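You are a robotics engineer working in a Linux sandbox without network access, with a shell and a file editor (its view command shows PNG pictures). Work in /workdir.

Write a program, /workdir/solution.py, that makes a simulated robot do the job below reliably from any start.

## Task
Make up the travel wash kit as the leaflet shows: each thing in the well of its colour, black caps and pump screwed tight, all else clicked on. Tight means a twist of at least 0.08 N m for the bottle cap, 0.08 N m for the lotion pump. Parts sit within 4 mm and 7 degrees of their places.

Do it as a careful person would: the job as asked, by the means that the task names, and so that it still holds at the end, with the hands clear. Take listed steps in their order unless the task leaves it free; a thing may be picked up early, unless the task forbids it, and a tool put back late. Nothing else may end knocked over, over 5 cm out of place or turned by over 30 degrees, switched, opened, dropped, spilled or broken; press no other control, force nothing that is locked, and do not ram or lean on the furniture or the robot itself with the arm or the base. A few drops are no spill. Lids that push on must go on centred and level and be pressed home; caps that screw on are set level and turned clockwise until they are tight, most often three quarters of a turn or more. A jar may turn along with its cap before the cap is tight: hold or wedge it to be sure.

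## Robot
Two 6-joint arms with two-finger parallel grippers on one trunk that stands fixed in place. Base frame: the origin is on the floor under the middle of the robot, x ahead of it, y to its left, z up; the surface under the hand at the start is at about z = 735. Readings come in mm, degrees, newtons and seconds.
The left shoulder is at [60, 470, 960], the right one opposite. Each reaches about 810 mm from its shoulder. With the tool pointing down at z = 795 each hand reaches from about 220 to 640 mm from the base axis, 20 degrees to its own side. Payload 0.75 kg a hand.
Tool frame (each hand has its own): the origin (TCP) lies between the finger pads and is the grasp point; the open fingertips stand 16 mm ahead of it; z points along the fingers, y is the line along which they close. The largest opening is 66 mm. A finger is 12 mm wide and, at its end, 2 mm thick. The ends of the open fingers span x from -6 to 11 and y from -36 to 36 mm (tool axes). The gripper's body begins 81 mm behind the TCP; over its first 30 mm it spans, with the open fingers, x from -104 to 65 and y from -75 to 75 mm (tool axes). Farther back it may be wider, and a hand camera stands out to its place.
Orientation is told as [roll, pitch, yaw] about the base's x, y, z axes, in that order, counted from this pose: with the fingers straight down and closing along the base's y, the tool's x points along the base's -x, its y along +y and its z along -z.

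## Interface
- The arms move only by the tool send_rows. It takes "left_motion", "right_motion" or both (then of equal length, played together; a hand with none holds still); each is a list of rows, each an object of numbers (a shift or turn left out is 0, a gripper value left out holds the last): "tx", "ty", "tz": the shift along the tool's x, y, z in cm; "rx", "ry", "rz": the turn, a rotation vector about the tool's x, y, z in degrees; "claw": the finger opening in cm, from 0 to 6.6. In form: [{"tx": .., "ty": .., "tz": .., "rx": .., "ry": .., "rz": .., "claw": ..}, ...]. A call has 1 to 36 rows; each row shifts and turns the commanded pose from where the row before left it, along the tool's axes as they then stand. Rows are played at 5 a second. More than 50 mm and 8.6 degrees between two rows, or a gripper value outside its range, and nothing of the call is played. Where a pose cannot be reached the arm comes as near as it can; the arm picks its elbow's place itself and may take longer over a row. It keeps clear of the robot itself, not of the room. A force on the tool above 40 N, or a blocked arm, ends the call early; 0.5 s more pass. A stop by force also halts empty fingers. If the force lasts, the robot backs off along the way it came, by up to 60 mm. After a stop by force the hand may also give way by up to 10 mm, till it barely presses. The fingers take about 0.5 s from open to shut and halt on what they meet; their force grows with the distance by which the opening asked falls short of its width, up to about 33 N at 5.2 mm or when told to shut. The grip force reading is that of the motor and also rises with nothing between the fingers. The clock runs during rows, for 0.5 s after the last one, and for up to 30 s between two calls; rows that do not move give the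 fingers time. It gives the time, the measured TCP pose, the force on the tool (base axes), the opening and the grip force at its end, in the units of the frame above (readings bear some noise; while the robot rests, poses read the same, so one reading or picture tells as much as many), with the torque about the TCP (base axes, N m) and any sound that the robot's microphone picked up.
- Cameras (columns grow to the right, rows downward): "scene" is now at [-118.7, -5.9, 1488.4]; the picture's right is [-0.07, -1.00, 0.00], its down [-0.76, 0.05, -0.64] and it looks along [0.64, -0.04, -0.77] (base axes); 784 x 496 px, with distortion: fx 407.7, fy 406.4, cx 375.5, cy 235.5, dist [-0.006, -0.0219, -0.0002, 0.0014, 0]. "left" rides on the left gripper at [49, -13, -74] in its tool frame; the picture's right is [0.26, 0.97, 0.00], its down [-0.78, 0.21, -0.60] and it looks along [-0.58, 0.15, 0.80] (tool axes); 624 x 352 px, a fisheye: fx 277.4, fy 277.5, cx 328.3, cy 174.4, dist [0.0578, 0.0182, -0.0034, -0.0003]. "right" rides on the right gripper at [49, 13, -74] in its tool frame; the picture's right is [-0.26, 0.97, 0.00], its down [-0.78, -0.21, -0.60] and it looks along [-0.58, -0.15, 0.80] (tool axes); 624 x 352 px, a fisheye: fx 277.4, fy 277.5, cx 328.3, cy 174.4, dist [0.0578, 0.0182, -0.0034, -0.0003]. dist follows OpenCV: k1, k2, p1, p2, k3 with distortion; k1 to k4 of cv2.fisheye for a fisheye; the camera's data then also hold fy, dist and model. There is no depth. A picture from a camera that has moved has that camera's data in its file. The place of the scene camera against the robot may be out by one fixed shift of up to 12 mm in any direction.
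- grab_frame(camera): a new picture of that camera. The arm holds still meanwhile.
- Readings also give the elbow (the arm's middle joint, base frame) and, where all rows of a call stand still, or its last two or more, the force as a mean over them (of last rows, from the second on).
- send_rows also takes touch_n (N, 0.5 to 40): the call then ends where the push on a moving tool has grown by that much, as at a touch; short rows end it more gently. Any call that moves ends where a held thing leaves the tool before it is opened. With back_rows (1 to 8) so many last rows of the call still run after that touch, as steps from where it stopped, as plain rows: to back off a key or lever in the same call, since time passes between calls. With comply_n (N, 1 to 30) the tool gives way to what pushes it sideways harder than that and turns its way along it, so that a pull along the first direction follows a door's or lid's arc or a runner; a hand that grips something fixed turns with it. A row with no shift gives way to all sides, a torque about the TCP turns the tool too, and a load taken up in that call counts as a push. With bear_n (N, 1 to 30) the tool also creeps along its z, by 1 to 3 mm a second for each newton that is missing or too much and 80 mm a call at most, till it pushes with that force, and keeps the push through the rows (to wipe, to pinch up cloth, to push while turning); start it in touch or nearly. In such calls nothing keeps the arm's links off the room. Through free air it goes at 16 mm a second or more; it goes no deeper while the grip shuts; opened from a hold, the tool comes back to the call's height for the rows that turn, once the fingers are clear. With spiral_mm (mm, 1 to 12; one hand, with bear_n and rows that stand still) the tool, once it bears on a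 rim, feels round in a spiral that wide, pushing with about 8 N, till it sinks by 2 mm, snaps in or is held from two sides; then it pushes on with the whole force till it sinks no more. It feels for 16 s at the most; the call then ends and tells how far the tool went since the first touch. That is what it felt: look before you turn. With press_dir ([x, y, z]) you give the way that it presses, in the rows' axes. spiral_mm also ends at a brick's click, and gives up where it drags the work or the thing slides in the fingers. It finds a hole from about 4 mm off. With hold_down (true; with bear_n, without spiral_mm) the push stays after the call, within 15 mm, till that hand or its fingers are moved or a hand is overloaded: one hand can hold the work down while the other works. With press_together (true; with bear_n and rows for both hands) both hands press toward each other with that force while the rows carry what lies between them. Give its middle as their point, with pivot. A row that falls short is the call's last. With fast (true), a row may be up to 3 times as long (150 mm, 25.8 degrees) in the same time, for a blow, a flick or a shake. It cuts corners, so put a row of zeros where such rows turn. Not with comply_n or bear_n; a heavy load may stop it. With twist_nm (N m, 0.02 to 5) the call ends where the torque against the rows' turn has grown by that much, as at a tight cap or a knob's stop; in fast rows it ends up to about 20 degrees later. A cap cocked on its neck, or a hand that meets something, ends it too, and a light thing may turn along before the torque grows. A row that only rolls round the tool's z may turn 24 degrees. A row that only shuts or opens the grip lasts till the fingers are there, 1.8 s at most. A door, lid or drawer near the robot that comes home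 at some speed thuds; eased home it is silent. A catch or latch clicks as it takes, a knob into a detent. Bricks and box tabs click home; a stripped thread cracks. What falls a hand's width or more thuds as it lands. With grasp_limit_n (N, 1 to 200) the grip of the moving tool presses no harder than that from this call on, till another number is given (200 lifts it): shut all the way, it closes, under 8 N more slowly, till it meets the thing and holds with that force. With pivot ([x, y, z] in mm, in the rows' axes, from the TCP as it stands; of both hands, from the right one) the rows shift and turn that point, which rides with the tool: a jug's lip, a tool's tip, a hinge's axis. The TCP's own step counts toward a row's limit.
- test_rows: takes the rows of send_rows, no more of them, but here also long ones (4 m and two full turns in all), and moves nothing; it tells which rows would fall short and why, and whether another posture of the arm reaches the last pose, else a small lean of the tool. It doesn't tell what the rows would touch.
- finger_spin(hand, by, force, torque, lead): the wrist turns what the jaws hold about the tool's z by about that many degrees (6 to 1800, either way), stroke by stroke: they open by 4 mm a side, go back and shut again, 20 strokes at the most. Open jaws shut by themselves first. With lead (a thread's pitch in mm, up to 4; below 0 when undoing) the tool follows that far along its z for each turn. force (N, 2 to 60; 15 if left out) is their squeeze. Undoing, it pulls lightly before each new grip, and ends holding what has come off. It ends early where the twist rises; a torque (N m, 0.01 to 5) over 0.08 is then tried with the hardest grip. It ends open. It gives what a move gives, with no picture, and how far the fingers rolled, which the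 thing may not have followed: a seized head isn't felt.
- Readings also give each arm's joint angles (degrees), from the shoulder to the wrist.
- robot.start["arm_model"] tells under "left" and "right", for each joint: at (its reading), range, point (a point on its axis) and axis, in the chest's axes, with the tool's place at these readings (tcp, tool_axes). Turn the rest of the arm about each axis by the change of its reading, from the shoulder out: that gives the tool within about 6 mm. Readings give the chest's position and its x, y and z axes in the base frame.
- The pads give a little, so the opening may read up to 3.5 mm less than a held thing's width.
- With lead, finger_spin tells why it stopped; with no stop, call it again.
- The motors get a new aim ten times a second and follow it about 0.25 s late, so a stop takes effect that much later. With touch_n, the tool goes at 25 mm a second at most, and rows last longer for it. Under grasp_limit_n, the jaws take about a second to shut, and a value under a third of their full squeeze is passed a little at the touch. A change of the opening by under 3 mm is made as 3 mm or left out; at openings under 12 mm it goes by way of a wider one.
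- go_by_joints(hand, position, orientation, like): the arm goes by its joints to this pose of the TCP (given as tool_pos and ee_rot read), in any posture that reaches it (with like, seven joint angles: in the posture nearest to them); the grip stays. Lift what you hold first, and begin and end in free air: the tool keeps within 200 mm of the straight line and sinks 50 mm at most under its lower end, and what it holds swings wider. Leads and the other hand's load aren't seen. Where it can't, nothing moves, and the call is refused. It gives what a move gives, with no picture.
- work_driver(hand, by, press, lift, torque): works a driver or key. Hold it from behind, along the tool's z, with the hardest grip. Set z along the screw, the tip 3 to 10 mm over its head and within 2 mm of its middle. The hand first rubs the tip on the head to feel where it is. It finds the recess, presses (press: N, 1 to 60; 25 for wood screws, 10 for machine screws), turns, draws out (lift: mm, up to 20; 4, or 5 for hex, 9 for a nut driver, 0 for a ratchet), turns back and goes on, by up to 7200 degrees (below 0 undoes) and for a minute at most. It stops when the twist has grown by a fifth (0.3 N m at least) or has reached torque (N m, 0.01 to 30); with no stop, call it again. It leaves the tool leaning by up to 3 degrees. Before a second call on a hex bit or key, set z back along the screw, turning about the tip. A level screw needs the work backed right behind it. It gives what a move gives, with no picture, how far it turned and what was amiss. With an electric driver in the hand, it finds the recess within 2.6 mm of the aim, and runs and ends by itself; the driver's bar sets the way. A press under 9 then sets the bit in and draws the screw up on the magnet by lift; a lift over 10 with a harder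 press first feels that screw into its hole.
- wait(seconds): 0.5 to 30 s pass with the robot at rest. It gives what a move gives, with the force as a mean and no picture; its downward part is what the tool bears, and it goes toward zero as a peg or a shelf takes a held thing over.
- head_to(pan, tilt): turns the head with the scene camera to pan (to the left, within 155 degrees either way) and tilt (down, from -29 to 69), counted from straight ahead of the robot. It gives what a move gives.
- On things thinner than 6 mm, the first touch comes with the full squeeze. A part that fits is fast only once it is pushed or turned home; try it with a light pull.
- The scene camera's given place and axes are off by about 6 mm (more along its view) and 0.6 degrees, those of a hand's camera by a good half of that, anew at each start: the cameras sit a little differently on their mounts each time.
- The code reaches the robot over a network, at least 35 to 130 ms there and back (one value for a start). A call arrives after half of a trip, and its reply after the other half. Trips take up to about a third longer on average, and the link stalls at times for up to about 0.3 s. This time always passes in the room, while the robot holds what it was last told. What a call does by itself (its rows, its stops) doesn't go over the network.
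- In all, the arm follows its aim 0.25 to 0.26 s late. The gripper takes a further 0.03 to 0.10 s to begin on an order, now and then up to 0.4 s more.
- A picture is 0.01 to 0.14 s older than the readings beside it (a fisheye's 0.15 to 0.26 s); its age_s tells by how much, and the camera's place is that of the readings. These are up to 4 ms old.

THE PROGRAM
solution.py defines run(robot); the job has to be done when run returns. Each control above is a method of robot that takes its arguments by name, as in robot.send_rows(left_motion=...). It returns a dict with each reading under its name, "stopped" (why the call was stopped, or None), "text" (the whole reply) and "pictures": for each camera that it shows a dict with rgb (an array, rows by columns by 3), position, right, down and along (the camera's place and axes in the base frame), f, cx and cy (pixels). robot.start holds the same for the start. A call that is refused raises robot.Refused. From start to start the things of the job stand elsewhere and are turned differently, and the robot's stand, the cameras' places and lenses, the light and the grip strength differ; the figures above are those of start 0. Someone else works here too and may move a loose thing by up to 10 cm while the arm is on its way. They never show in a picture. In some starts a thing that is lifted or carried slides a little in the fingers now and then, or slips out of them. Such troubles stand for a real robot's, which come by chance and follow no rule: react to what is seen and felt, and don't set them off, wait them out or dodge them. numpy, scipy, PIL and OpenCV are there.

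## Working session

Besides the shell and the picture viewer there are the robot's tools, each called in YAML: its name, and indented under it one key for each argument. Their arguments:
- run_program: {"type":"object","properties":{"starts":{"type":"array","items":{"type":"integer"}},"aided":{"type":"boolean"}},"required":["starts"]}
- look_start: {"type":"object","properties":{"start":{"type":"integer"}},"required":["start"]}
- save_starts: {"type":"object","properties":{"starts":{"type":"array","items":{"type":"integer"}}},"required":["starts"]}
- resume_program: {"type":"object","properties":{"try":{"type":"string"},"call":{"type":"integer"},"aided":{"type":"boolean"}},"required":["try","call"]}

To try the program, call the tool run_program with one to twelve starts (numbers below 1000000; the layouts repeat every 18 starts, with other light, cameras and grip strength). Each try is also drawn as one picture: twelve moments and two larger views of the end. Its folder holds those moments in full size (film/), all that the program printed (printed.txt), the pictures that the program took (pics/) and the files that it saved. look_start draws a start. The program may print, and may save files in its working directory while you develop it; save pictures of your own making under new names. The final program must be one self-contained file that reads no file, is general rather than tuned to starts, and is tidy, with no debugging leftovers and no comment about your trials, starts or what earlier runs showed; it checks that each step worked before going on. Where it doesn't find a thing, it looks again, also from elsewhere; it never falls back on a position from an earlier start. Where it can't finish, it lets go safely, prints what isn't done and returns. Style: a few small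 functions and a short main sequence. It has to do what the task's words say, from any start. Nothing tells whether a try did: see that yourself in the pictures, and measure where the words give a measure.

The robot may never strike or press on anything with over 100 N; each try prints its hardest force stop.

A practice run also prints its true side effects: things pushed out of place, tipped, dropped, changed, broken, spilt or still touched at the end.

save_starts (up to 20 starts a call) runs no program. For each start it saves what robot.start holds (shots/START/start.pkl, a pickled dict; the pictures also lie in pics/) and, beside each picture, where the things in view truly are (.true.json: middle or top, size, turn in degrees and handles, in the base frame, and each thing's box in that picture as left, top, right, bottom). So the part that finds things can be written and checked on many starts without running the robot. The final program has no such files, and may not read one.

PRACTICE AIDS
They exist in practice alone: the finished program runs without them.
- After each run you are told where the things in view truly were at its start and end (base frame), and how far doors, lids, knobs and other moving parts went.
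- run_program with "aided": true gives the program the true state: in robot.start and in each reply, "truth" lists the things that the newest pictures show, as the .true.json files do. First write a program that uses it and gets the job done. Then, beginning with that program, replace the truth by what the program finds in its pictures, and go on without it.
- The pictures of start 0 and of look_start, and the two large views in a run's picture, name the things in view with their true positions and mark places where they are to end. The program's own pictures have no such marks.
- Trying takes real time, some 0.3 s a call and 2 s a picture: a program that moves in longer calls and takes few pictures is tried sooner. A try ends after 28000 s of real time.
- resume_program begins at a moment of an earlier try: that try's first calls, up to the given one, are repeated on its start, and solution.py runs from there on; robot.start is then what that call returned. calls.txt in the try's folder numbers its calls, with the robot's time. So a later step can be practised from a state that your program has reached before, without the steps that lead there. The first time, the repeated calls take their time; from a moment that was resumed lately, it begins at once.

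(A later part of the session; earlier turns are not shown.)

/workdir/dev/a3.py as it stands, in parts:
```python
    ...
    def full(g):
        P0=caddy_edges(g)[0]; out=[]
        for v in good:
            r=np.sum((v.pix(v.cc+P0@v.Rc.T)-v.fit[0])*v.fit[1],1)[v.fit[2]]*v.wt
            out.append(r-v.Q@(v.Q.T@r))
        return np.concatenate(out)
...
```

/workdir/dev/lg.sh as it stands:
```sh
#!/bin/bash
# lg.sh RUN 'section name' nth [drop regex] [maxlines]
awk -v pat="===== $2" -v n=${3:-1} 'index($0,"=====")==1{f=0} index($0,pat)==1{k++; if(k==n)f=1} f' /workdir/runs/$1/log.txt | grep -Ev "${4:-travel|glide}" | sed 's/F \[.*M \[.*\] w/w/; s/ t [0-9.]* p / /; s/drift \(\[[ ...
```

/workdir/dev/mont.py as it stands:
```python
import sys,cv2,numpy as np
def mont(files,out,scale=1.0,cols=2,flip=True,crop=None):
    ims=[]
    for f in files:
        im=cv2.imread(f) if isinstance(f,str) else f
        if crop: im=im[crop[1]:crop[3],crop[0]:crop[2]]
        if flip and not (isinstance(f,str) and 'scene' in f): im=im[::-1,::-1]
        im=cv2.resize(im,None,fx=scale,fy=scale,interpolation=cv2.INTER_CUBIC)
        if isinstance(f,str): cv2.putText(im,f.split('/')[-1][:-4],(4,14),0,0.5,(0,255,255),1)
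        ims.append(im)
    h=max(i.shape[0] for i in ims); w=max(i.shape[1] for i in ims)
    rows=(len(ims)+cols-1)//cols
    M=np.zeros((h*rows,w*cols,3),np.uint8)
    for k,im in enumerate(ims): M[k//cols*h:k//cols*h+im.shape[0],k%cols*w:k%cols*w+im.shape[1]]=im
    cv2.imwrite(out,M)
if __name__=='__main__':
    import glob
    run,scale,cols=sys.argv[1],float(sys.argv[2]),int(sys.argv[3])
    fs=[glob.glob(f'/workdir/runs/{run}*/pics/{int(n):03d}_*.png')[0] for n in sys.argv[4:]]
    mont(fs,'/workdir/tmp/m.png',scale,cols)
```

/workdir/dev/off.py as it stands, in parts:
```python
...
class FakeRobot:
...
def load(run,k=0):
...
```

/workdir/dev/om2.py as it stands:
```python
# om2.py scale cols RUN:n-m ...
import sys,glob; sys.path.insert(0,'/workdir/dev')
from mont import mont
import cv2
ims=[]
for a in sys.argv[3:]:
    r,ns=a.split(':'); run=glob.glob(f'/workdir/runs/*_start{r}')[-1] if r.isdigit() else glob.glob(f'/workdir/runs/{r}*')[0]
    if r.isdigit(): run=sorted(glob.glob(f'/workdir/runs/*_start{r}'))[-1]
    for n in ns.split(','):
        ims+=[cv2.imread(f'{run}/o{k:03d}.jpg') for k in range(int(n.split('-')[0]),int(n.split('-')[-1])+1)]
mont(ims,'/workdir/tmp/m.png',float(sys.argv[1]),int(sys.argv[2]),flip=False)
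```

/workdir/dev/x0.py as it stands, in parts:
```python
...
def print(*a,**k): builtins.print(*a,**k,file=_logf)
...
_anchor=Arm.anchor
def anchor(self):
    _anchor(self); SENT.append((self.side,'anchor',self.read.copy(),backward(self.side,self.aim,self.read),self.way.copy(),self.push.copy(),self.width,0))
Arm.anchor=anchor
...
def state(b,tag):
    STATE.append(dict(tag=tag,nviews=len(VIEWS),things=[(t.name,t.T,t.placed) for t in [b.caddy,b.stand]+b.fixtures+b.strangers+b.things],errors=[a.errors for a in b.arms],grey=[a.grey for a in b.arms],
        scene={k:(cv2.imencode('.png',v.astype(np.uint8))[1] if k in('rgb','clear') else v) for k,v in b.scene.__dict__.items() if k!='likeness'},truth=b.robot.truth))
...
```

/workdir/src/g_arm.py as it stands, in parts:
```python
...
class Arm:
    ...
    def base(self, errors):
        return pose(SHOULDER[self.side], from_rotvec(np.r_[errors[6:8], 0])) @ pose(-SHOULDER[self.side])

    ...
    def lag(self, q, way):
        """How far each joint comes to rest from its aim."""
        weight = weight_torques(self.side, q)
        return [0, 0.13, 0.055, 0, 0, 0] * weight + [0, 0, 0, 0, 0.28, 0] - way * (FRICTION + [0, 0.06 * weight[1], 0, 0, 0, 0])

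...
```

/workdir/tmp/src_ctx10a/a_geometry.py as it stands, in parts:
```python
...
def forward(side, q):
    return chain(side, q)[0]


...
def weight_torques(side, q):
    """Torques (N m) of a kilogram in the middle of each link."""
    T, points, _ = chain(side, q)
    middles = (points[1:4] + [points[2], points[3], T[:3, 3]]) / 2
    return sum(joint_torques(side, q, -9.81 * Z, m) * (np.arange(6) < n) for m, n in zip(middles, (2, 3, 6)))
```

```bash
cd /workdir
bash dev/sm.sh 030 | sed 's/ p[0-9]*\b//g' | tr '|' '\n' | grep -v "^ *[a-z ]*@[0-9]* \(ATT0/[0-9.]* \)\?\(h[0-9.]* \)*\([LR][0-9]*>stage \)\?\([LR][0-9]* \)\?\(snap \)\?\(-\?[0-9]*!\? \)*z[-0-9.]*/t[0-9.]* $" | cut -c1-330 | awk '/^---/{n=0} /nozzle/{n++; if(n>2) next} {print}'
```

```text
--- 030_start74 
 mpoo bottle@202 L36 SLID z-0.4/t0.4 
 tion bottle@410 L0>stage R12 BLOCK(o35) z-0.9/t0.6 
 brush cover@2222 h0.81 R72 BLOCK(o237) BLOCK(o248) BLOCK(o258) BLOCK(o268) BLOCK(o278) snap z-1.5/t1.6 
 ttle nozzle@2829 unseen unseen z11.4/t3.8 unseen unseen unseen [it is not in its seat] [it is nowhere to be seen] ATT90/0.46 [it is not where it seemed to be] [given up] 
 ttle nozzle@2999 unseen unseen z11.8/t5.2 unseen unseen z11.9/t6.6 [it is not where it was] unseen unseen unseen [it is not in its seat] ATT90/0.42 [it is not where it seemed to be] [given up] 
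 bottle cap@3305 unseen z0.2/t0.2 
 brush cover@3374 z-2.1/t1.7 [END t 3389.3 real 3725]
--- 030_start75 
 mpoo bottle@208 L30 SLID z-0.7/t0.3 
 tion bottle@394 L54 BLOCK(o33) z-0.3/t0.5 
 ttle nozzle@634 L24 BLOCK(o48) PULL0.00/66 snap PUSHED(o52) z1.0/t4.7 
 lotion pump@836 R66 BLOCK(o79) -24 -54 -84! -114! z-0.2/t1.3 
 pot lid@2288 L6 PUSHED(o219) unseen unseen unseen [it is not in its seat] ATT90/0.16 [it is not where it seemed to be] ATT95/0.14 [it is not where it seemed to be] ATT0/0.09 [it is not where it seemed to be] [given up] 
 pot lid@2604 L18 <stopped in row 6 (left hand): the force on the tool passed its limit at 51 > [the hand met something] L18 [it is not where it was] ATT0/0.43 [it is not where it seemed to be] ATT0/0.43 [it is not where it seemed to be] [given up] 
 brush cover@2919 h0.88 L78 [the hand met something] h0.78 L78 [the hand met something] h0.80 L78 [the hand met something] h0.84 L78 [the hand met something] [given up] 
 ttle nozzle@3080 z11.8/t2.3 z12.0/t3.7 z12.0/t3.7 unseen unseen unseen [it is not in its seat] <heard: thud, thud, thud> ATT65/0.51 L90 [it is not where it was] ATT1/0.4 [it is not where it seemed to be] [given up] 
 lip balm@3537 z0.8/t0.7 [END t 3553.8 real 4023]
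--- 030_start76 
 mpoo bottle@203 L24 SLID BLOCK(o7) <right hand out of reach, approached as far as the arm can: row 6 (row 6: th> [Traceback (most recent call last):] [TypeError: anchor() takes 1 positional argument but 2 were given] <left hand out of reach, approached as far as the arm can: row 3 (row 3: the> <left hand out of reach, approache
 oner bottle@337 L48 [the hand met something] L48 [the hand met something] SLID L48 [the hand met something] <left hand out of reach, approached as far as the arm can: row 14 (row 14: t> [Traceback (most recent call last):] [During handling of the above exception, another exception occurred:] [Traceback (most recent call last):]
--- 030_start77 
 hbrush head@2031 R24 SLID BLOCK(o216) PULL0.00/79 snap PUSHED(o220) z2.1/t0.4 
 ttle nozzle@2288 unseen unseen z10.6/t5.4 unseen unseen unseen [it is not in its seat] [it is nowhere to be seen] [it is nowhere to be seen] [given up] 
 ttle nozzle@2443 unseen z11.4/t2.8 z11.4/t5.3 unseen unseen z11.2/t8.1 [it is not where it was] unseen unseen z11.1/t8.2 [it is not where it was] unseen unseen z11.3/t7.8 [it is not where it was] [given up] 
 brush cover@2753 z-0.9/t1.4 [END t 2773.3 real 3265]
--- 030_start79 
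 ttle nozzle@520 L18 BLOCK(o47) PULL0.01/94 snap PUSHED(o51) z0.4/t3.7 
 pump cover@1678 [no grip reaches both it and its place] [no grip reaches both it and its place] [no grip reaches both it and its place] [no grip reaches both it and its place] [given up] 
 t cream pot@1745 L24 unseen z0.6/t0.5 
 pot lid@1920 L18 snap PUSHED(o194) z-0.7/t0.3 
 brush cover@2137 h0.29 h0.70 R54 BLOCK(o232) snap z-1.4/t1.8 
 ttle nozzle@2345 unseen z11.2/t3.3 z10.8/t6.0 unseen unseen z11.6/t6.7 [it is not where it was] unseen z11.2/t5.1 z11.0/t7.7 [it is not where it was] unseen unseen z11.1/t7.6 [it is not where it was] [given up] 
 brush cover@2659 z-1.5/t1.9 [END t 2676.9 real 3205]
--- 030_start81 
 mpoo bottle@204 L42 [no free way for the hand] [it is nowhere to be seen] [it is nowhere to be seen] [it is nowhere to be seen] [given up] 
 t cream pot@1808 L24 unseen z4.2/t3.9 z4.5/t4.9 unseen unseen z5.1/t4.2 PUSHED(o140) z2.8/t3.6 z4.3/t6.7 z5.2/t13.4 R12 SLID z0.7/t0.4 
 pot lid@2344 L24 snap PUSHED(o187) z-0.5/t0.1 
 ttle nozzle@2653 unseen unseen unseen [it is not in its seat] <right hand out of reach, approached as far as the arm can: row 21 (row 21: > [Traceback (most recent call last):] [TypeError: anchor() takes 1 positional argument but 2 were given] 
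 bottle cap@2703 unseen z0.1/t0.2 
 brush cover@2770 z-0.4/t0.8 [END t 2786.8 real 3021]
--- 030_start86 
 ttle nozzle@551 L18 [it is not where it was] ATT0/0.79 L18 BLOCK(o47) PULL0.00/83 snap PUSHED(o51) z0.2/t3.5 
 hbrush head@2273 R0 BLOCK(o232) PULL0.00/70 snap PUSHED(o236) z1.5/t2.1 
 brush cover@2373 h0.62 R78 BLOCK(o251) SLID SLID BLOCK(o264) BLOCK(o276) snap z-2.3/t1.0 
 ttle nozzle@2803 unseen z11.3/t6.2 z11.0/t7.9 unseen unseen z11.3/t8.2 [it is not where it was] unseen unseen z11.2/t8.1 [it is not where it was] unseen unseen z11.2/t8.1 [it is not where it was] [given up] 
 brush cover@3161 z-2.1/t1.0 [END t 3178.0 real 3591]
--- 030_start87 
 mpoo bottle@198 L6>stage R42 BLOCK(o16) SLID z-0.3/t0.6 
 oner bottle@483 L0>stage R36 SLID SLID BLOCK(o35) <left hand out of reach, approached as far as the arm can: row 10 (row 10: t> [Traceback (most recent call last):] [TypeError: anchor() takes 1 positional argument but 2 were given] <right hand out of reach, approached as far as the arm can: row 1 (row 1: th> <left hand out of r
 tion bottle@689 <left hand out of reach, approached as far as the arm can: row 3 (row 3: the> [Traceback (most recent call last):] [TypeError: anchor() takes 1 positional argument but 2 were given] [Traceback (most recent call last):] [TypeError: anchor() takes 1 positional argument but 2 were given] [END t 690.9 real 703]
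--- 030_start88 
 lotion pump@688 R72 SLID -24 -54 -84! -114! z-0.4/t0.8 
 brush cover@2188 h0.65 R78 BLOCK(o249) snap z-1.6/t1.3 
 ttle nozzle@2448 unseen z11.6/t4.4 z11.4/t6.8 unseen unseen z11.7/t8.1 [it is not where it was] unseen unseen z11.8/t7.7 [it is not where it was] unseen unseen z11.3/t8.2 [it is not where it was] [given up] 
 ttle nozzle@2577 unseen z11.8/t3.7 z11.6/t6.5 unseen unseen z11.2/t7.9 [it is not where it was] unseen unseen unseen [it is not in its seat] ATT150/0.55 L126>stage [it is not where it was] [given up] 
 brush cover@2866 z-1.9/t1.8 [END t 2884.2 real 3463]
--- 030_start89 
 ttle nozzle@566 L24 BLOCK(o44) PULL0.03/93 snap PUSHED(o48) z1.5/t4.5 
 lotion pump@744 R102>stage R66 SLID BLOCK(o80) -24 -54 -84! -114! z-0.2/t0.9 
 bottle cap@1281 L24 BLOCK(o112) -24 -54 -84! -114! z-0.6/t0.6 
 ttle nozzle@2541 unseen unseen z10.5/t5.4 unseen z10.0/t5.7 z10.5/t8.9 [it is not where it was] unseen z9.8/t5.1 z10.9/t6.9 [it is not where it was] unseen z9.8/t4.4 z10.7/t7.6 [it is not where it was] [given up] 
 bottle cap@2863 unseen z0.3/t0.3 
 brush cover@2940 z-1.1/t1.6 [END t 2958.9 real 3398]
--- 030_start90 
 bottle cap@1050 L30 <stopped in row 1 (right hand): the force on the tool passed its limit at 42> -24 -54 -84! -114! z0.5/t0.6 
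 t cream pot@1734 R6 unseen z0.5/t0.8 
 pot lid@1972 L24 snap unseen unseen z3.6/t21.9 z3.0/t19.3 z3.1/t21.6 z3.2/t22.0 <stopped in row 4 (right hand): the force on the tool passed its limit at 40> PUSHED(o229) z-0.7/t0.2 
 hbrush head@2116 R0 BLOCK(o243) PULL0.00/51 snap PUSHED(o247) z0.5/t3.5 
 brush cover@2210 h0.81 R84 SLID SLID snap z-1.6/t1.7 
 ttle nozzle@2362 unseen unseen z10.4/t6.0 unseen unseen unseen [it is not in its seat] ATT67/0.49 R78 [it is not where it was] ATT68/0.5 R78 [it is not where it was] [given up] 
 ttle nozzle@2570 unseen z10.6/t3.1 z11.2/t4.7 unseen unseen z11.5/t7.7 [it is not where it was] unseen unseen unseen [it is not in its seat] [it is nowhere to be seen] [given up] 
 brush cover@3043 z-1.6/t1.8 [END t 3059.7 real 3620]
--- 030_start91 
 tion bottle@368 R42 BLOCK(o30) BLOCK(o34) z-0.7/t1.2 
 ttle nozzle@665 L30 BLOCK(o49) PULL0.00/98 snap PUSHED(o53) z-0.0/t1.4 
 bottle cap@1527 L42 BLOCK(o133) -24 -54 -84! -114! z0.3/t0.4 
 pump cover@1814 R18 [it is not where it was] ATT1/0.87 R18 snap z0.0/t1.0 
 t cream pot@1991 L24 unseen z6.5/t2.0 z6.4/t1.7 unseen z6.2/t2.6 z5.8/t2.6 [it is not where it was] unseen z6.0/t1.7 z6.3/t2.2 [it is not where it was] unseen z6.1/t2.5 z6.2/t2.8 [it is not where it was] [given up] 
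 pot lid@2316 L12 snap unseen unseen unseen [it is not in its seat] [it is nowhere to be seen] [it is nowhere to be seen] [it is nowhere to be seen] [given up] 
 brush cover@2642 h0.19 h0.44 R42 <right hand out of reach, approached as far as the arm can: row 29 (row 29: > [Traceback (most recent call last):] [TypeError: anchor() takes 1 positional argument but 2 were given] 
 ttle nozzle@2712 unseen z11.3/t5.2 z11.3/t7.3 z10.6/t2.5 z10.4/t3.5 z10.7/t4.9 [it is not where it was] z10.7/t1.6 z10.3/t2.7 z10.7/t5.2 [it is not where it was] z10.6/t1.9 z10.3/t2.8 z10.6/t4.6 [it is not where it was] [given up] 
 lip balm@3447 z0.4/t0.8 [END t 3500.9 real 3755]
```

```bash
cd /workdir && sed -i 's/^def anchor(self):/def anchor(self,q=None):/; s/_anchor(self);/_anchor(self,q);/' dev/x0.py && bash dev/lg.sh 030_start91 "day cream" 1 'travel' 50 | tail -n +12; bash dev/lg.sh 030_start91 "night cream" 1 'travel' 60 | tail -n +12
```

```text
 glide miss [ 0.15 0.09 -0.49] d [-0.22 -0.61 -1.05]
 gripped [ 403.92 -307.82 767.64] err [-0.95 0.13 -1.2 ] [-0.61 -0.08 -0.06] w 37.0 6.3 
 see day cream pot [ 0.25 0.35 -0.04] [ 0.04 -0.28 0. ] 0.76 90 ^o 185
 see day cream pot [ 0.03 0.06 -0.02] [ 0.05 -0.08 0. ] 0.78 93 ^o 186
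 see day cream pot [ 0.03 -0.01 -0.19] [-0.27 0.13 0. ] 0.92 95 ^o 187
 caddy [2.32 1.36 0.48] [ 0.08 -0.02 0.18] 0.99 94
 glide miss [ 0.13 -0.66 -0.28] d [ 0.09 -0.46 -0.19]
 glide miss [-0.82 -0.64 -2.1 ] d [-0.48 -0.91 -1.66]
 see day cream pot [-0.01 -0.14 -0.07] [-0.21 0.03 0. ] 0.93 100 ^o 188
 caddy [-0.7 -0.63 -0.25] [-0.1 0.01 -0.15] 0.98 121
 glide miss [-0.44 0.21 -0.8 ] d [-0.79 -0.76 -2.22]
 glide miss [-0.7 -0.34 -0.6 ] d [-1.28 -1. -2.64]
 glide miss [-0.72 -0.06 0.9 ] d [-1.78 -1.04 -2.01]
 down 0.0 [486.9 38.6 799.18] err [-0.67 -1.27 11.67] [-0.24 0.36 -0.22] w 37.0 5.8 
 down 0.0 [487.56 39.64 797.47] err [-0.01 -0.24 9.96] [-0.04 0.13 -0.3 ] w 37.0 6.6 
 down 0.2 [488.03 39.61 794.07] err [ 0.46 -0.26 6.56] [ 0.04 0.06 -0.34] w 37.0 5.7 
 down 0.0 [488. 39.6 789.28] err [ 0.43 -0.27 1.77] [-0.16 0.29 -0.28] w 37.0 5.5 
 down 0.0 [488.24 39.88 787.88] err [0.66 0.01 0.37] [-0.08 0.24 -0.3 ] w 37.0 5.7 
 down 0.3 [488.37 39.99 787.84] err [0.8 0.12 0.33] [-0.06 0.2 0.1 ] w 37.0 6.0 
 down 1.0 [489.26 40.7 787.15] err [ 1.69 0.83 -0.36] [ 0.22 -0.08 0. ] w 37.0 5.9 
 down 1.6 [489.14 40.53 786.42] err [ 1.56 0.65 -1.09] [ 0.29 -0.35 0.06] w 37.1 6.8 
 caddy [0.04 1.01 0.03] [-0.07 0.07 -0.53] 0.99 220
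 see day cream pot [0.02 0.35 0.58] [-1.33 0.84 -0. ] 0.77 85 ^o 189
 INSPECT day cream pot True [0.02 0.35 0.58] 1.7
 glide miss [ 0.12 0.6 -0.46] d [-1.26 0.3 -1.86]
 gripped [482.57 122.72 768.16] err [ 1.02 -0.84 0.29] [ 0.14 -0.02 -0.13] w 37.1 8.6 
 see night cream pot [ 0.5 -0.27 0.13] [0.03 0.01 0.01] 0.96 97 ^o 193
 see night cream pot [ 0.03 -0.01 0.15] [ 0. -0.25 0.01] 0.93 101 ^o 194
 caddy [ 0.39 0.2 -0.25] [ 0.22 -0.08 0.3 ] 0.97 193
 glide miss [-1.36 0.2 -2.28] d [-0.95 0.14 -1.59]
 glide miss [-1.09 0.68 -1.89] d [-1.71 0.61 -2.91]
 see night cream pot [-0.03 0.13 0.16] [ 0.06 -0.14 0. ] 0.8 94 ^o 195
 see night cream pot [-0. 0.11 0.04] [ 0.15 -0.06 -0. ] 0.83 95 ^o 196
 caddy [-0.06 -0.4 0.33] [-0.06 0. -0.05] 0.99 158
 glide miss [-0.85 1.31 -1.48] d [-2.31 1.53 -3.95]
 glide miss [-0.7 1.64 -2.86] d [-2.8 2.67 -5.95]
 glide miss [-0.3 0.43 -0.19] d [-3.01 2.97 -6. ]
 down 0.0 [487.13 -13.99 798.88] err [ 0.19 0.21 10.37] [ 0.52 0.47 -0.17] w 37.1 9.3 
 down 0.2 [487.06 -14.07 796.08] err [0.12 0.13 7.57] [ 0.53 0.47 -0.16] w 37.1 8.7 
 down 0.1 [486.97 -14.25 792.5 ] err [ 0.02 -0.05 3.99] [ 0.61 0.53 -0.15] w 37.1 8.4 
 down 0.0 [487. -14.53 789.4 ] err [ 0.05 -0.33 0.88] [ 0.61 0.53 -0.14] w 37.1 9.2 
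 down 0.0 [487.94 -15.52 788.97] err [ 1. -1.32 0.45] [ 0.46 0.39 -0.24] w 37.0 8.7 
 down 0.5 [488.04 -15.65 788.89] err [ 1.1 -1.46 0.38] [ 0.31 0.12 -0.16] w 37.0 8.7 
 down 1.2 [487.48 -15.23 787.67] err [ 0.54 -1.03 -0.84] [ 0.25 0.04 -0.14] w 37.0 9.3 
 down 1.7 [487.61 -15.32 787.55] err [ 0.66 -1.12 -0.96] [ 0.18 -0.03 -0.13] w 37.0 8.5 
 caddy [ 0.11 0.06 -0.02] [0.03 0.15 0.06] 0.96 237
 see night cream pot [-0.13 0.33 5.91] [-0.15 -2.87 -0.01] 0.5 44 ^o 197
 INSPECT night cream pot False [ 0. -0. 0.] 0.2
 caddy [-0.13 -0.41 -0.09] [-0.1 -0.12 -0.23] 0.99 139
 see night cream pot [0.08 0.37 6.45] [-2.09 0.39 -0. ] 0.6 110 ^o 198
 INSPECT night cream pot True [0.08 0.37 6.45] 2.0
 caddy [ 0.32 0.51 -0.15] [ 0.12 -0.02 0.19] 1.0 207
 see night cream pot [0.01 0.16 6.37] [-1.94 0.19 -0. ] 0.51 141 ^o 199
 INSPECT night cream pot True [0.01 0.16 6.37] 1.7
 caddy [-0.58 0.02 0.17] [-0.21 0.05 -0.22] 0.88 288
 caddy [ 0.27 -0.11 0.15] [0.18 0.07 0.22] 1.0 232
 see night cream pot [-0.1 0.36 5.79] [-1.04 -0.93 -0. ] 0.5 46 ^o 200
 INSPECT night cream pot False [0.03 0.16 6.37] 1.8
 caddy [ 0.17 0.07 -0.33] [-0.08 -0.09 -0.17] 1.0 145
 see night cream pot [0.11 0.16 6.15] [-2.68 -0.37 -0. ] 0.58 105 ^o 201
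 INSPECT night cream pot True [0.11 0.16 6.15] 2.6
 caddy [ 0.18 -0.02 0.03] [ 0.11 -0.03 0.23] 1.0 209
 see night cream pot [0.08 0.48 5.83] [-2.66 -0.9 -0.01] 0.52 144 ^o 202
 INSPECT night cream pot True [0.08 0.48 5.83] 2.6
 see night cream pot [ 2.46 3.22 -1.74] [-0.36 -0.36 -0. ] 0.58 59 ^o 203
 glide miss [-0.46 -0.58 -2. ] d [-0.32 -0.4 -1.4 ]
 see night cream pot [ 1.25 1.31 -1.96] [-0.33 -0.28 0. ] 0.52 46 ^o 204
night cream pot: it is not where it was
 caddy [-0.57 0.06 0.15] [-0.21 0.05 -0.28] 0.86 287
 caddy [ 0.12 -0.51 -0.05] [0.17 0.08 0.25] 0.98 237
 see night cream pot [-0.1 0.32 5.68] [-1.02 -0.67 -0. ] 0.49 46 ^o 205
 INSPECT night cream pot False [2.34 3.62 4.21] 3.2
 caddy [0.31 0.33 0.09] [-0.08 -0.11 -0.18] 0.99 148
```

```bash
cd /workdir && bash dev/lg.sh 030_start91 "pot lid" 1 'travel' 50 | sed -n '18,40p'; bash dev/lg.sh 030_start90 "pot lid" 2 'travel' 50 | sed -n '24,42p';  python3 dev/om2.py 0.7 4 91:189,197,198,199,203,204 90:213,216
```

```text
 glide miss [-0.97 1.42 -3.85] d [-0.68 0.99 -2.69]
 glide miss [-0.59 0.94 -0.25] d [-1.09 1.65 -2.87]
 see pot lid [0.05 0.02 0.06] [-0.1 -0.15 -0. ] 0.99 106 ^o 236
 caddy [-0.04 0.05 0.16] [-0.03 -0.01 -0.07] 0.98 116
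 see day cream pot [0.33 0.29 0. ] [-0.2 0.39 0. ] 0.88 15 ^o 237
 glide miss [-0.87 1. -1.67] d [-1.7 2.35 -4.04]
 glide miss [-1.08 0.27 -0.92] d [-2.46 2.54 -4.68]
 glide miss [-0.15 -0.68 -0.3 ] d [-2.57 2.06 -4.89]
 down 0.0 [490.04 40.5 805.77] err [ 1. -1.3 6.23] [0.25 0.14 0.22] w 37.8 33.6 
 down 0.5 [490.36 40.01 805.85] err [ 1.33 -1.8 6.31] [ 0.21 0.01 -0.26] w 37.8 33.3 
 down 1.3 [488.92 41.78 800.2 ] err [-0.11 -0.02 0.66] [ 0.29 0.21 -0.25] w 37.8 33.4 
 down 0.1 [489.03 41.8 800.29] err [-0. 0. 0.75] [ 0.36 0.14 -0.22] w 37.8 33.2 
 down 0.8 [489.68 41.24 800.23] err [ 0.65 -0.57 0.69] [ 0.15 -0.07 -0.21] w 37.8 33.1 
 down 1.6 [490. 41.15 799.51] err [ 0.97 -0.65 -0.03] [ 0.08 -0.14 -0.2 ] w 37.8 32.9 
 down 0.0 [490.13 41.07 799.67] err [ 1.1 -0.73 0.13] [-0.06 -0.29 -0.18] w 37.8 33.4 
 down 0.7 [490.15 40.98 799.55] err [ 1.12 -0.82 0.01] [-0.13 -0.36 -0.17] w 37.8 33.0 
 down 1.4 [489.59 41.29 799.41] err [ 0.56 -0.51 -0.13] [-0.27 -0.5 -0.15] w 37.8 33.6 
 down 2.3 [489.01 41.49 799.49] err [-0.02 -0.31 -0.05] [-0.34 -0.57 -0.13] w 37.8 33.1 
 down 3.6 [488.91 41.49 799.49] err [-0.12 -0.31 -0.05] [-0.33 -0.57 -0.13] w 37.8 33.0 
 down 5.1 [488.45 41.84 799.56] err [-0.58 0.04 0.03] [-0.19 -0.29 -0.18] w 37.8 33.0 
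 down 6.9 [488.36 41.77 799.35] err [-0.67 -0.04 -0.19] [-0.12 -0.36 -0.15] w 37.8 32.9 
 TEXT 1469 heard: snap
 down 8.5 [488.48 41.38 798.25] err [-0.56 -0.43 -1.29] [-0.12 -0.36 -0.15] w 37.8 32.7 
 glide miss [-1.21 1.31 -4.26] d [-1.15 1.77 -4.88]
 glide miss [-0.49 0.21 -1.1 ] d [-1.5 1.92 -5.65]
 down 0.0 [436.86 -43.46 800.59] err [-0.74 0.91 0.91] [0.49 0.15 0.07] w 37.4 31.8 
 down 0.1 [437.46 -44.55 800.4 ] err [-0.15 -0.18 0.73] [0.42 0.09 0.07] w 37.4 31.8 
 down 0.7 [437.85 -45.16 800.49] err [ 0.24 -0.79 0.82] [0.49 0.16 0.16] w 37.4 32.0 
 down 1.5 [437.85 -45.45 800.41] err [ 0.25 -1.08 0.73] [0.35 0.17 0.22] w 37.4 31.8 
 down 0.0 [437.67 -45.54 800.41] err [ 0.06 -1.17 0.73] [ 0.36 0.15 -0.07] w 37.4 32.1 
 down 0.6 [437.76 -45.84 800.02] err [ 0.16 -1.47 0.34] [ 0.28 0.09 -0.07] w 37.4 31.8 
 down 1.3 [437.66 -45.63 799.95] err [ 0.06 -1.26 0.28] [ 0.05 -0.1 -0.07] w 37.4 31.9 
 down 2.2 [437.47 -45.42 799.98] err [-0.14 -1.05 0.3 ] [-0.11 -0.23 -0.16] w 37.4 31.9 
 down 3.4 [437.67 -45.31 800. ] err [ 0.06 -0.94 0.32] [-0.26 -0.35 -0.16] w 37.4 32.2 
 TEXT 1285 heard: snap
 down 4.9 [437.37 -44.32 799.78] err [-0.23 0.05 0.1 ] [-0.12 -0.37 -0.32] w 37.4 32.4 
 caddy [ 2.14 -1.76 -0.48] [ 0.01 -0.05 -0. ] 0.91 171
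 see night cream pot [0. 0. 0.] [ 0. -0. -0.] 0.0 0 ^o 214
 see pot lid [-0.02 1.03 4.4 ] [-0.28 0.06 0. ] 0.42 60 ^o 215
 INSPECT pot lid False [ 0. -0. -0.] 0.9
 caddy [ 0.26 -0.23 0.39] [-0.01 0.03 -0.04] 0.85 106
 see night cream pot [0. 0. 0.] [-0. -0. -0.] 0.0 0 ^o 216
```

View /workdir/tmp/m.png

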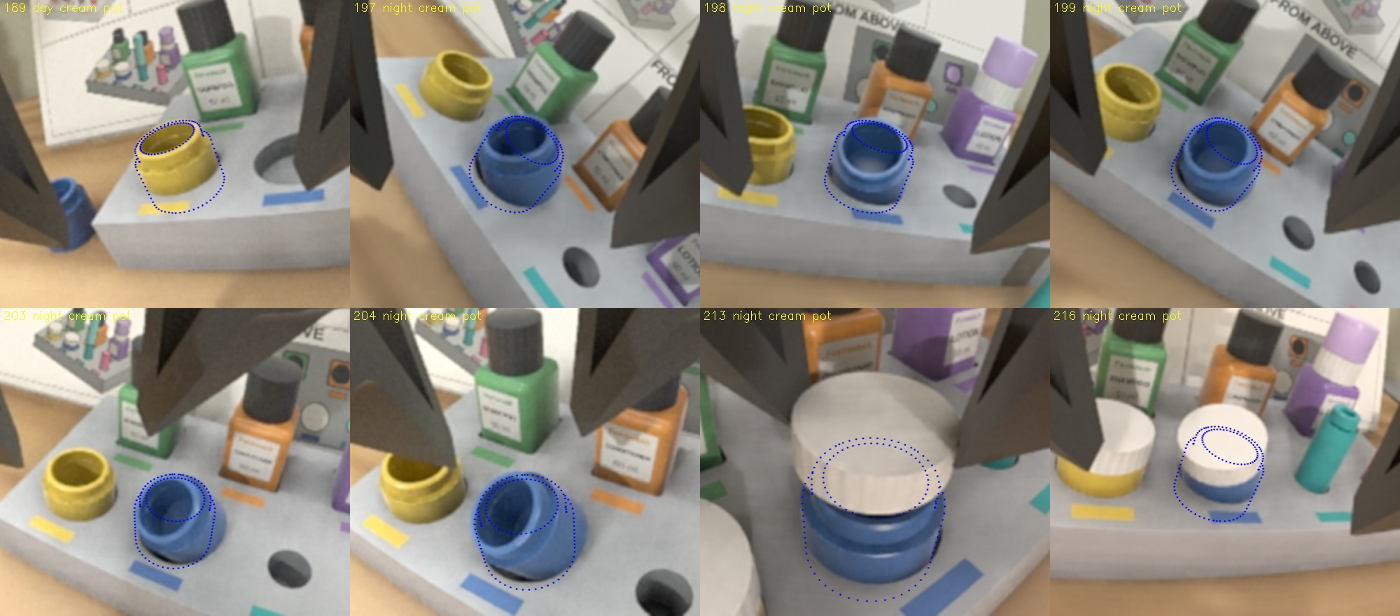

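```bash
cd /workdir && cat > dev/n2.py <<'E'
# n2.py RUN x y z before after : joint log round the last send that is near the point
import sys; sys.path.insert(0,'/workdir/dev')
from off import *
run=glob.glob('/workdir/runs/'+sys.argv[1])[0]; S=pickle.load(open(run+'/sent.pkl','rb')); P=pickle.load(open(run+'/state.pkl','rb'))
E=dict(zip(('left','right'),P['states'][0]['errors'])); A={s:Arm(FakeRobot(P['start']),s) for s in E}
def tool(x): return A[x[0]].base(E[x[0]])@forward(x[0],x[2]+E[x[0]][:6])
p=np.array(sys.argv[2:5],float); i=min(range(len(S)),key=lambda i:np.linalg.norm(tool(S[i])[:3,3]-p))
for k in range(i-int(sys.argv[5]),i+int(sys.argv[6])):
    x=S[k]; c=A[x[0]].lag(x[2],0)
    print(k,x[0][0],x[1][0],tool(x)[:3,3].round(1),'q',x[2][[0,1,2,4]].round(2),'e',(x[2]-x[3]-c)[[0,1,2,4]].round(2),'way',x[4][[0,1,2,4]].astype(int),'push',round(x[5][2],1),'w',x[6],x[7])
print((A[x[0]].lag(S[i][2],1)-A[x[0]].lag(S[i][2],0)).round(2))
E
python3 dev/n2.py 030_start91 487.61 -15.32 787.55 14 5 | tr -s ' '; python3 dev/n2.py 030_start90 437.37 -44.32 799.78 16 5 | tr -s ' '
```

```text
1012 l s [489.2 -13.6 829.7] q [-50.73 53.38 51.8 47.64] e [ 0.1 -0.89 0.28 0.13] way [-1 1 -1 -1] push 0.0 w 37.1 12
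1013 l a [489.5 -14.6 830. ] q [-50.75 53.46 51.66 47.5 ] e [ 0.08 -0.82 0.13 -0. ] way [-1 1 -1 -1] push 0.0 w 37.1 0
1014 l s [487.9 -13.5 813.9] q [-50.76 54.31 53.16 45.25] e [ 0.06 -1.19 0.22 -0.38] way [-1 1 1 -1] push 0.0 w 37.1 7
1015 l s [487.2 -13. 808.3] q [-50.74 54.86 53.08 45.17] e [ 0.09 -1.03 0.04 0.04] way [-1 1 1 -1] push 0.0 w 37.1 3
1016 l s [486.9 -12.9 805.5] q [-50.76 55.03 53.3 44.78] e [ 0.11 -1.26 0.68 -0.37] way [-1 1 1 -1] push 0.0 w 37.1 2
1017 l s [486.7 -12.6 801.7] q [-50.79 55.49 53.09 44.83] e [ 0.12 -1.16 0.88 -0.37] way [-1 1 1 -1] push 0.0 w 37.1 2
1018 l s [486.6 -13.8 800.5] q [-50.84 55.82 52.67 44.91] e [ 0.13 -1.24 0.9 -0.32] way [-1 1 1 -1] push 0.0 w 37.1 2
1019 l s [487.1 -14. 798.9] q [-50.82 56.09 52.45 44.86] e [ 0.16 -1.3 0.81 -0.17] way [-1 1 1 -1] push -0.0 w 37.1 2
1020 l s [487.1 -14.1 796.1] q [-50.83 56.35 52.5 44.55] e [ 0.15 -1.26 0.79 -0.3 ] way [-1 1 1 -1] push -0.2 w 37.1 2
1021 l s [487. -14.3 792.5] q [-50.85 56.78 52.34 44.38] e [ 0.13 -1.06 0.58 -0.15] way [-1 1 1 -1] push -0.1 w 37.1 2
1022 l s [487. -14.5 789.4] q [-50.87 57.13 52.26 44.11] e [ 0.1 -0.98 0.44 -0.02] way [-1 1 1 -1] push 0.0 w 37.1 2
1023 l s [487.9 -15.5 789. ] q [-50.85 57.39 51.89 44.02] e [ 0.12 -1.01 0.01 0.23] way [-1 1 1 -1] push 0.0 w 37.0 3
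1024 l s [488. -15.7 788.9] q [-50.9 57.23 52.31 43.47] e [ 0.07 1.01 -0.07 -0.07] way [-1 -1 1 -1] push -0.5 w 37.0 9
1025 l s [487.5 -15.2 787.7] q [-50.92 57.09 52.86 42.96] e [ 0.03 -1.22 -0.34 -0.24] way [-1 1 1 -1] push -1.2 w 37.0 11
1026 l s [487.6 -15.3 787.6] q [-50.92 57.07 52.95 42.79] e [ 0.01 -1.37 -0.64 -0.14] way [-1 1 1 -1] push -1.7 w 37.0 3
1027 l s [491.9 -19.5 800.2] q [-50.83 57.23 50.2 44.97] e [ 0.05 -0.51 -0.27 0.35] way [0 0 0 0] push 0.0 w 37.0 1
1028 l s [494.8 -24. 813.3] q [-50.85 57.18 47.86 46.75] e [-0.06 -0.85 0.39 -0.16] way [0 0 0 0] push 0.0 w 36.8 1
1029 l s [495.9 -24.9 815.2] q [-50.81 57.27 47.38 46.94] e [-0.02 -0.77 -0.1 0.03] way [0 0 0 0] push 0.0 w 52.8 2
1030 l s [484.8 -12.8 854.2] q [-50.83 50.28 53.13 48.87] e [-0.01 1.59 -0.13 -0.22] way [ 0 -1 1 1] push 0.0 w 52.8 7
[-0.15 -1.1 -0.38 -0.15 -0.13 -0.15]
1051 l s [440.1 -43.1 834.6] q [-53.36 50.66 56.41 50.9 ] e [-0.02 -0.91 0.27 0.34] way [ 1 1 -1 -1] push 0.0 w 37.4 28
1052 l a [440.2 -43.5 834.5] q [-53.37 50.7 56.4 50.78] e [-0.04 -0.87 0.26 0.22] way [ 1 1 -1 -1] push 0.0 w 37.4 0
1053 l s [439.5 -43.3 819.1] q [-53.53 51.5 58.07 47.81] e [ 0.15 -1.37 0.54 -0.81] way [-1 1 1 -1] push 0.0 w 37.4 7
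1054 l s [439.1 -43.8 813.5] q [-53.58 52.07 58.05 47.36] e [ 0.19 -1.22 0.29 -0.63] way [-1 1 1 -1] push 0.0 w 37.4 3
1055 l s [438.1 -44.2 810.5] q [-53.69 52.28 58.26 46.95] e [ 0.15 -1.28 0.51 -0.78] way [-1 1 1 -1] push 0.0 w 37.4 2
1056 l s [437.1 -43. 804.9] q [-53.72 52.73 58.35 46.91] e [ 0.12 -0.99 0.61 -0.67] way [-1 1 1 -1] push 0.0 w 37.4 2
1057 l s [437.2 -44.1 802.8] q [-53.77 53.15 57.95 46.89] e [ 0.1 -0.99 0.57 -0.63] way [-1 1 1 -1] push 0.0 w 37.4 2
1058 l s [436.9 -43.5 800.6] q [-53.79 53.31 58.02 46.85] e [ 0.07 -1.16 0.72 -0.41] way [-1 1 1 -1] push -0.0 w 37.4 2
1059 l s [437.5 -44.6 800.4] q [-53.81 53.56 57.59 46.94] e [ 0.05 -1.28 0.52 -0.22] way [-1 1 1 -1] push -0.1 w 37.4 2
1060 l s [437.8 -45.2 800.5] q [-53.82 53.79 57.08 47.31] e [ 0.04 -1.28 -0.07 0.16] way [-1 1 1 -1] push -0.7 w 37.4 3
1061 l s [437.9 -45.5 800.4] q [-53.82 53.79 57.13 47.16] e [ 0.02 -1.48 -0.28 0.04] way [-1 1 1 -1] push -1.5 w 37.4 3
1062 l s [437.7 -45.5 800.4] q [-53.8 53.78 57.15 47.15] e [-0. -0.86 -0.3 0.21] way [-1 1 1 -1] push -0.0 w 37.4 4
1063 l s [437.8 -45.8 800. ] q [-53.81 53.83 57.17 46.99] e [-0.06 -0.9 -0.63 0.15] way [-1 1 1 -1] push -0.6 w 37.4 3
1064 l s [437.7 -45.6 800. ] q [-53.81 53.59 57.75 46.35] e [-0.11 -1.23 -0.5 -0.28] way [-1 1 1 -1] push -1.3 w 37.4 3
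1065 l s [437.5 -45.4 800. ] q [-53.81 53.39 58.2 45.9 ] e [-0.15 -1.61 -0.47 -0.61] way [-1 1 1 -1] push -2.2 w 37.4 3
1066 l s [437.7 -45.3 800. ] q [-53.79 53.27 58.49 45.52] e [-0.17 -2.03 -0.55 -0.91] way [-1 1 1 -1] push -3.4 w 37.4 4
1067 l s [437.4 -44.3 799.8] q [-53.76 53.12 58.8 45.47] e [-0.18 -2.61 -0.62 -0.93] way [-1 1 1 -1] push -4.9 w 37.4 4
1068 l s [438.3 -45.7 803.3] q [-53.73 53.38 57.48 46.82] e [0.03 0.16 0.03 0.11] way [0 0 0 0] push 0.0 w 37.4 1
1069 l s [441.3 -49.9 813.8] q [-53.77 53.48 55.27 48.54] e [-0.04 -0.05 -0.81 0.45] way [0 0 0 0] push 0.0 w 37.4 1
1070 l s [442.2 -50.9 814.9] q [-53.76 53.45 55.23 48.21] e [-0.03 -0.07 -0.85 0.12] way [0 0 0 0] push 0.0 w 54.6 2
1071 l s [431.5 -36.3 856.5] q [-53.76 45.93 61.33 49.92] e [-0.02 1.19 0.21 -0.54] way [ 0 -1 1 1] push 0.0 w 54.6 7
[-0.15 -1.08 -0.38 -0.15 -0.13 -0.15]
```

```bash
cd /workdir && cat > dev/n3.py <<'E'
import sys; sys.path.insert(0,'/workdir/dev')
from off import *
R=[]
for run in sorted(glob.glob('/workdir/runs/030_*')+glob.glob('/workdir/runs/028_*')):
    S=pickle.load(open(run+'/sent.pkl','rb')); P=pickle.load(open(run+'/state.pkl','rb')); A={s:Arm(FakeRobot(P['start']),s) for s in ('left','right')}
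    last={}; since={}
    for k,x in enumerate(S):
        s=x[0]; since[s]=0 if x[1]=='anchor' else since.get(s,99)+1
        if s in last:
            c=A[s].lag(x[2],0); f=c-A[s].lag(x[2],1)
            R.append(np.r_[x[2],x[2]-last[s][2],x[2]-x[3]-c,f,x[4],x[5][2],since[s],x[7],int(run[-2:]),x[3]-last[s][3],k])
        last[s]=x
R=np.array(R); np.save('/workdir/tmp/R.npy',R)
E
python3 dev/n3.py; cat > /tmp/a.py <<'E'
import numpy as np
np.set_printoptions(precision=2,suppress=True,linewidth=200)
R=np.load('/workdir/tmp/R.npy'); R=R[np.isfinite(R).all(1)]
q,d,e,f,way=[R[:,6*i:6*i+6] for i in range(5)]; push,since,rows,run=R[:,30:34].T; da=R[:,34:40]
def ms(v): return f'{np.median(v):5.2f}±{1.48*np.median(abs(v-np.median(v))):.2f}({len(v)})' if len(v) else '-'
for name,sel in (('travel end',(rows>12)),('anchor',since==0),('1st after',(since==1)&(rows<12)&(rows>1)),('2-3 after',(since>1)&(since<4)&(rows<12)),('4-6',(since>3)&(since<7)&(rows<12))):
    print(name)
    for lo,hi in ((30,60),(60,80),(80,110),(110,160)):
        m=sel&(q[:,2]>lo)&(q[:,2]<hi)&(push==0)
        print('  elbow',lo,*[f'j{j}{"+" if s>0 else "-"} '+ms(e[m&(way[:,j]==s)&((da[:,j]*s>.15)|(since==0)),j]) for j in (0,1,2,4) for s in (1,-1)])
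E
python3 /tmp/a.py
```

```text
travel end
  elbow 30 j0+ -0.11±0.09(214) j0-  0.13±0.10(641) j1+ -1.08±0.28(590) j1-  1.55±0.24(29) j2+  0.02±0.20(26) j2-  0.61±0.55(601) j4+ -0.58±0.41(375) j4-  0.05±0.33(166)
  elbow 60 j0+ -0.14±0.10(250) j0-  0.14±0.10(335) j1+ -1.01±0.18(435) j1-  1.53±0.16(71) j2+ -0.27±0.21(56) j2-  0.57±0.33(452) j4+ -0.46±0.24(120) j4-  0.05±0.25(378)
  elbow 80 j0+ -0.15±0.13(357) j0-  0.16±0.11(420) j1+ -0.92±0.16(534) j1-  1.39±0.13(184) j2+ -0.32±0.19(133) j2-  0.55±0.25(576) j4+ -0.51±0.20(117) j4-  0.07±0.25(657)
  elbow 110 j0+ -0.23±0.26(629) j0-  0.20±0.23(577) j1+ -0.81±0.20(179) j1-  0.85±0.20(982) j2+ -0.33±0.19(1054) j2-  0.48±0.16(140) j4+ -0.56±0.19(924) j4-  0.09±0.25(278)
anchor
  elbow 30 j0+ -0.10±0.07(254) j0-  0.12±0.07(318) j1+ -0.97±0.20(546) j1-  1.44±0.28(26) j2+ -0.18±0.43(32) j2-  0.41±0.44(540) j4+ -0.46±0.31(209) j4- -0.02±0.31(363)
  elbow 60 j0+ -0.12±0.08(312) j0-  0.11±0.08(309) j1+ -0.92±0.14(528) j1-  1.42±0.18(93) j2+ -0.19±0.23(97) j2-  0.42±0.25(524) j4+ -0.34±0.20(115) j4- -0.05±0.23(506)
  elbow 80 j0+ -0.11±0.09(429) j0-  0.12±0.08(688) j1+ -0.82±0.12(865) j1-  1.31±0.15(252) j2+ -0.22±0.18(261) j2-  0.46±0.19(856) j4+ -0.44±0.22(277) j4- -0.04±0.24(840)
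  elbow 110 j0+ -0.11±0.19(733) j0-  0.10±0.16(777) j1+ -0.68±0.18(307) j1-  0.75±0.18(1203) j2+ -0.25±0.14(1359) j2-  0.46±0.14(151) j4+ -0.45±0.14(956) j4- -0.06±0.21(554)
1st after
  elbow 30 j0+ -0.14±0.13(6) j0-  0.13±0.07(114) j1+ -1.10±0.18(236) j1-  1.46±0.22(2) j2+  0.03±0.29(167) j2-  0.66±0.50(67) j4+ -0.51±0.32(54) j4- -0.25±0.26(191)
  elbow 60 j0+ -0.11±0.09(12) j0-  0.16±0.08(146) j1+ -1.03±0.16(197) j1-  1.47±0.16(27) j2+ -0.11±0.34(136) j2-  0.57±0.23(75) j4+ -0.55±0.24(37) j4- -0.18±0.27(191)
  elbow 80 j0+ -0.16±0.09(39) j0-  0.17±0.11(174) j1+ -0.90±0.12(226) j1-  1.28±0.15(45) j2+ -0.20±0.19(124) j2-  0.49±0.20(130) j4+ -0.45±0.29(35) j4- -0.08±0.22(225)
  elbow 110 j0+ -0.25±0.22(64) j0-  0.16±0.13(130) j1+ -0.74±0.20(183) j1-  1.12±0.11(32) j2+ -0.29±0.14(126) j2-  0.49±0.13(76) j4+ -0.36±0.31(32) j4-  0.03±0.23(179)
2-3 after
  elbow 30 j0+ -0.14±0.08(122) j0-  0.16±0.07(72) j1+ -1.08±0.19(465) j1-  1.54±0.23(37) j2+ -0.06±0.31(262) j2-  0.59±0.42(211) j4+ -0.68±0.37(109) j4- -0.15±0.28(440)
  elbow 60 j0+ -0.14±0.07(101) j0-  0.12±0.08(78) j1+ -1.02±0.17(462) j1-  1.50±0.18(33) j2+ -0.13±0.28(242) j2-  0.57±0.30(213) j4+ -0.45±0.32(78) j4- -0.12±0.29(420)
  elbow 80 j0+ -0.14±0.09(163) j0-  0.17±0.10(334) j1+ -0.91±0.14(746) j1-  1.43±0.25(34) j2+ -0.23±0.19(187) j2-  0.59±0.25(496) j4+ -0.49±0.27(228) j4- -0.06±0.22(522)
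  elbow 110 j0+ -0.14±0.10(98) j0-  0.22±0.22(200) j1+ -0.79±0.14(306) j1-  1.05±0.26(157) j2+ -0.34±0.22(190) j2-  0.48±0.17(193) j4+ -0.37±0.23(50) j4-  0.01±0.26(408)
4-6
  elbow 30 j0+ -0.15±0.07(122) j0-  0.19±0.09(19) j1+ -1.08±0.18(532) j1-  1.52±0.32(27) j2+ -0.14±0.29(203) j2-  0.53±0.40(255) j4+ -0.51±0.27(60) j4- -0.09±0.29(531)
  elbow 60 j0+ -0.17±0.11(45) j0-  0.18±0.07(40) j1+ -1.05±0.16(486) j1-  1.49±0.13(18) j2+ -0.15±0.27(216) j2-  0.54±0.29(190) j4+ -0.44±0.24(41) j4- -0.14±0.31(507)
  elbow 80 j0+ -0.16±0.09(111) j0-  0.15±0.10(138) j1+ -0.92±0.12(705) j1-  1.30±0.12(25) j2+ -0.22±0.19(139) j2-  0.53±0.21(343) j4+ -0.49±0.14(32) j4- -0.03±0.24(622)
  elbow 110 j0+ -0.12±0.13(75) j0-  0.17±0.16(89) j1+ -0.83±0.13(413) j1-  1.22±0.27(22) j2+ -0.22±0.14(31) j2-  0.49±0.14(189) j4+ -0.48±0.22(27) j4-  0.03±0.27(362)
```

```bash
cd /workdir && cat > /tmp/a.py <<'E'
import sys; sys.path.insert(0,'/workdir/dev')
from lib import *
R=np.load('/workdir/tmp/R.npy'); ok=np.isfinite(R).all(1); R[~ok]=0
q,d,e,f,way=[R[:,6*i:6*i+6] for i in range(5)]; push,since,rows,run=R[:,30:34].T; da=R[:,34:40]
W=np.array([weight_torques('left',x) for x in q]); c=np.array([0,.13,.055,0,0,0])*W+[0,0,0,0,.28,0]; E=e+c
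base=ok&(push==0)&(since>0)&(since<6)&(rows<12)&(rows>1)
res=np.full(E.shape,np.nan)
for j in range(6):
    m=base&(da[:,j]*way[:,j]>.15)&(d[:,j]*way[:,j]>.1)&(abs(e[:,j])<3)
    for cols in ('w,s,sw','1,w,s,sw','w,s'):
        F={'1':np.ones(len(q)),'w':W[:,j],'s':-way[:,j],'sw':-way[:,j]*abs(W[:,j])}
        A=np.column_stack([F[k] for k in cols.split(',')])
        r=least_squares(lambda p:A[m]@p-E[m,j],np.zeros(A.shape[1]),loss='soft_l1',f_scale=.2)
        print(j,m.sum(),cols,np.round(r.x,3).tolist(),'mad',round(1.48*np.median(abs(r.fun)),3),'old',round(1.48*np.median(abs(e[m,j]+way[m,j]*f[m,j])),3),'W',np.percentile(W[m,j],[5,50,95]))
    res[m,j]=-r.fun
    k=np.isfinite(res[1:,j]+res[:-1,j]); k2=np.isfinite(res[2:,j]+res[:-2,j]); print('   autocorr',np.corrcoef(res[1:,j][k],res[:-1,j][k])[0,1].round(2),np.corrcoef(res[2:,j][k2],res[:-2,j][k2])[0,1].round(2),'per run',np.round([np.nanmedian((res[:,j]*way[:,j])[run==u]) for u in np.unique(run)[1:12]],2))
z=ok&(abs(da).max(1)<1e-6)&(since>1)&(rows>0); print('still',z.sum(),np.percentile(abs(d[z]),[50,90,99],axis=0))
E
python3 /tmp/a.py
```

```text
0 2167 w,s,sw [0.0, 0.155, 0.0] mad 0.105 old 0.106 W [0. 0. 0.]
0 2167 1,w,s,sw [0.009, 0.981, 0.153, 0.0] mad 0.105 old 0.106 W [0. 0. 0.]
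0 2167 w,s [0.0, 0.155] mad 0.105 old 0.106 W [0. 0. 0.]
   autocorr 0.36 0.13 per run [-0.   -0.01  0.01  0.   -0.03  0.01  0.01  0.01 -0.02 -0.03  0.01]
1 4514 w,s,sw [0.156, 0.465, 0.078] mad 0.153 old 0.167 W [ 4.92  9.48 11.48]
1 4514 1,w,s,sw [0.188, 0.134, 0.556, 0.067] mad 0.15 old 0.167 W [ 4.92  9.48 11.48]
1 4514 w,s [0.141, 1.063] mad 0.199 old 0.167 W [ 4.92  9.48 11.48]
   autocorr 0.7 0.5 per run [ 0.04 -0.03  0.06 -0.   -0.02 -0.    0.02  0.05 -0.01  0.01  0.01]
2 3697 w,s,sw [0.105, 0.465, -0.027] mad 0.251 old 0.329 W [2.67 4.09 4.71]
2 3697 1,w,s,sw [-0.107, 0.132, 0.496, -0.035] mad 0.253 old 0.329 W [2.67 4.09 4.71]
2 3697 w,s [0.105, 0.36] mad 0.248 old 0.329 W [2.67 4.09 4.71]
   autocorr 0.54 0.34 per run [ 0.05 -0.05 -0.05 -0.04  0.02 -0.02  0.02  0.    0.02 -0.01  0.03]
3 2153 w,s,sw [0.426, 0.101, 0.063] mad 0.252 old 0.286 W [-0.46  0.01  0.44]
3 2153 1,w,s,sw [-0.017, 0.425, 0.097, 0.084] mad 0.25 old 0.286 W [-0.46  0.01  0.44]
3 2153 w,s [0.439, 0.112] mad 0.256 old 0.286 W [-0.46  0.01  0.44]
   autocorr 0.56 0.27 per run [-0.06  0.03  0.02 -0.01 -0.02  0.01  0.07  0.02  0.05 -0.02  0.01]
4 4430 w,s,sw [0.14, 0.185, -0.006] mad 0.269 old 0.389 W [-0.24  0.17  0.84]
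4 4430 1,w,s,sw [-0.057, 0.205, 0.226, -0.042] mad 0.266 old 0.389 W [-0.24  0.17  0.84]
4 4430 w,s [0.139, 0.184] mad 0.27 old 0.389 W [-0.24  0.17  0.84]
   autocorr 0.69 0.56 per run [ 0.03  0.01 -0.    0.1  -0.03 -0.01  0.02  0.02 -0.06 -0.16  0.02]
5 2572 w,s,sw [0.697, 0.156, -0.697] mad 0.287 old 0.286 W [-0.  0.  0.]
5 2572 1,w,s,sw [0.018, -0.0, 0.155, -0.986] mad 0.286 old 0.286 W [-0.  0.  0.]
5 2572 w,s [0.986, 0.156] mad 0.287 old 0.286 W [-0.  0.  0.]
   autocorr 0.59 0.28 per run [-0.1   0.04 -0.06  0.03  0.05 -0.    0.11 -0.   -0.01 -0.06  0.05]
still 2238 [[0.02 0.03 0.08 0.08 0.1  0.08]
 [0.09 0.13 0.34 0.36 0.38 0.38]
 [0.2  0.34 0.81 0.82 0.71 0.94]]
```

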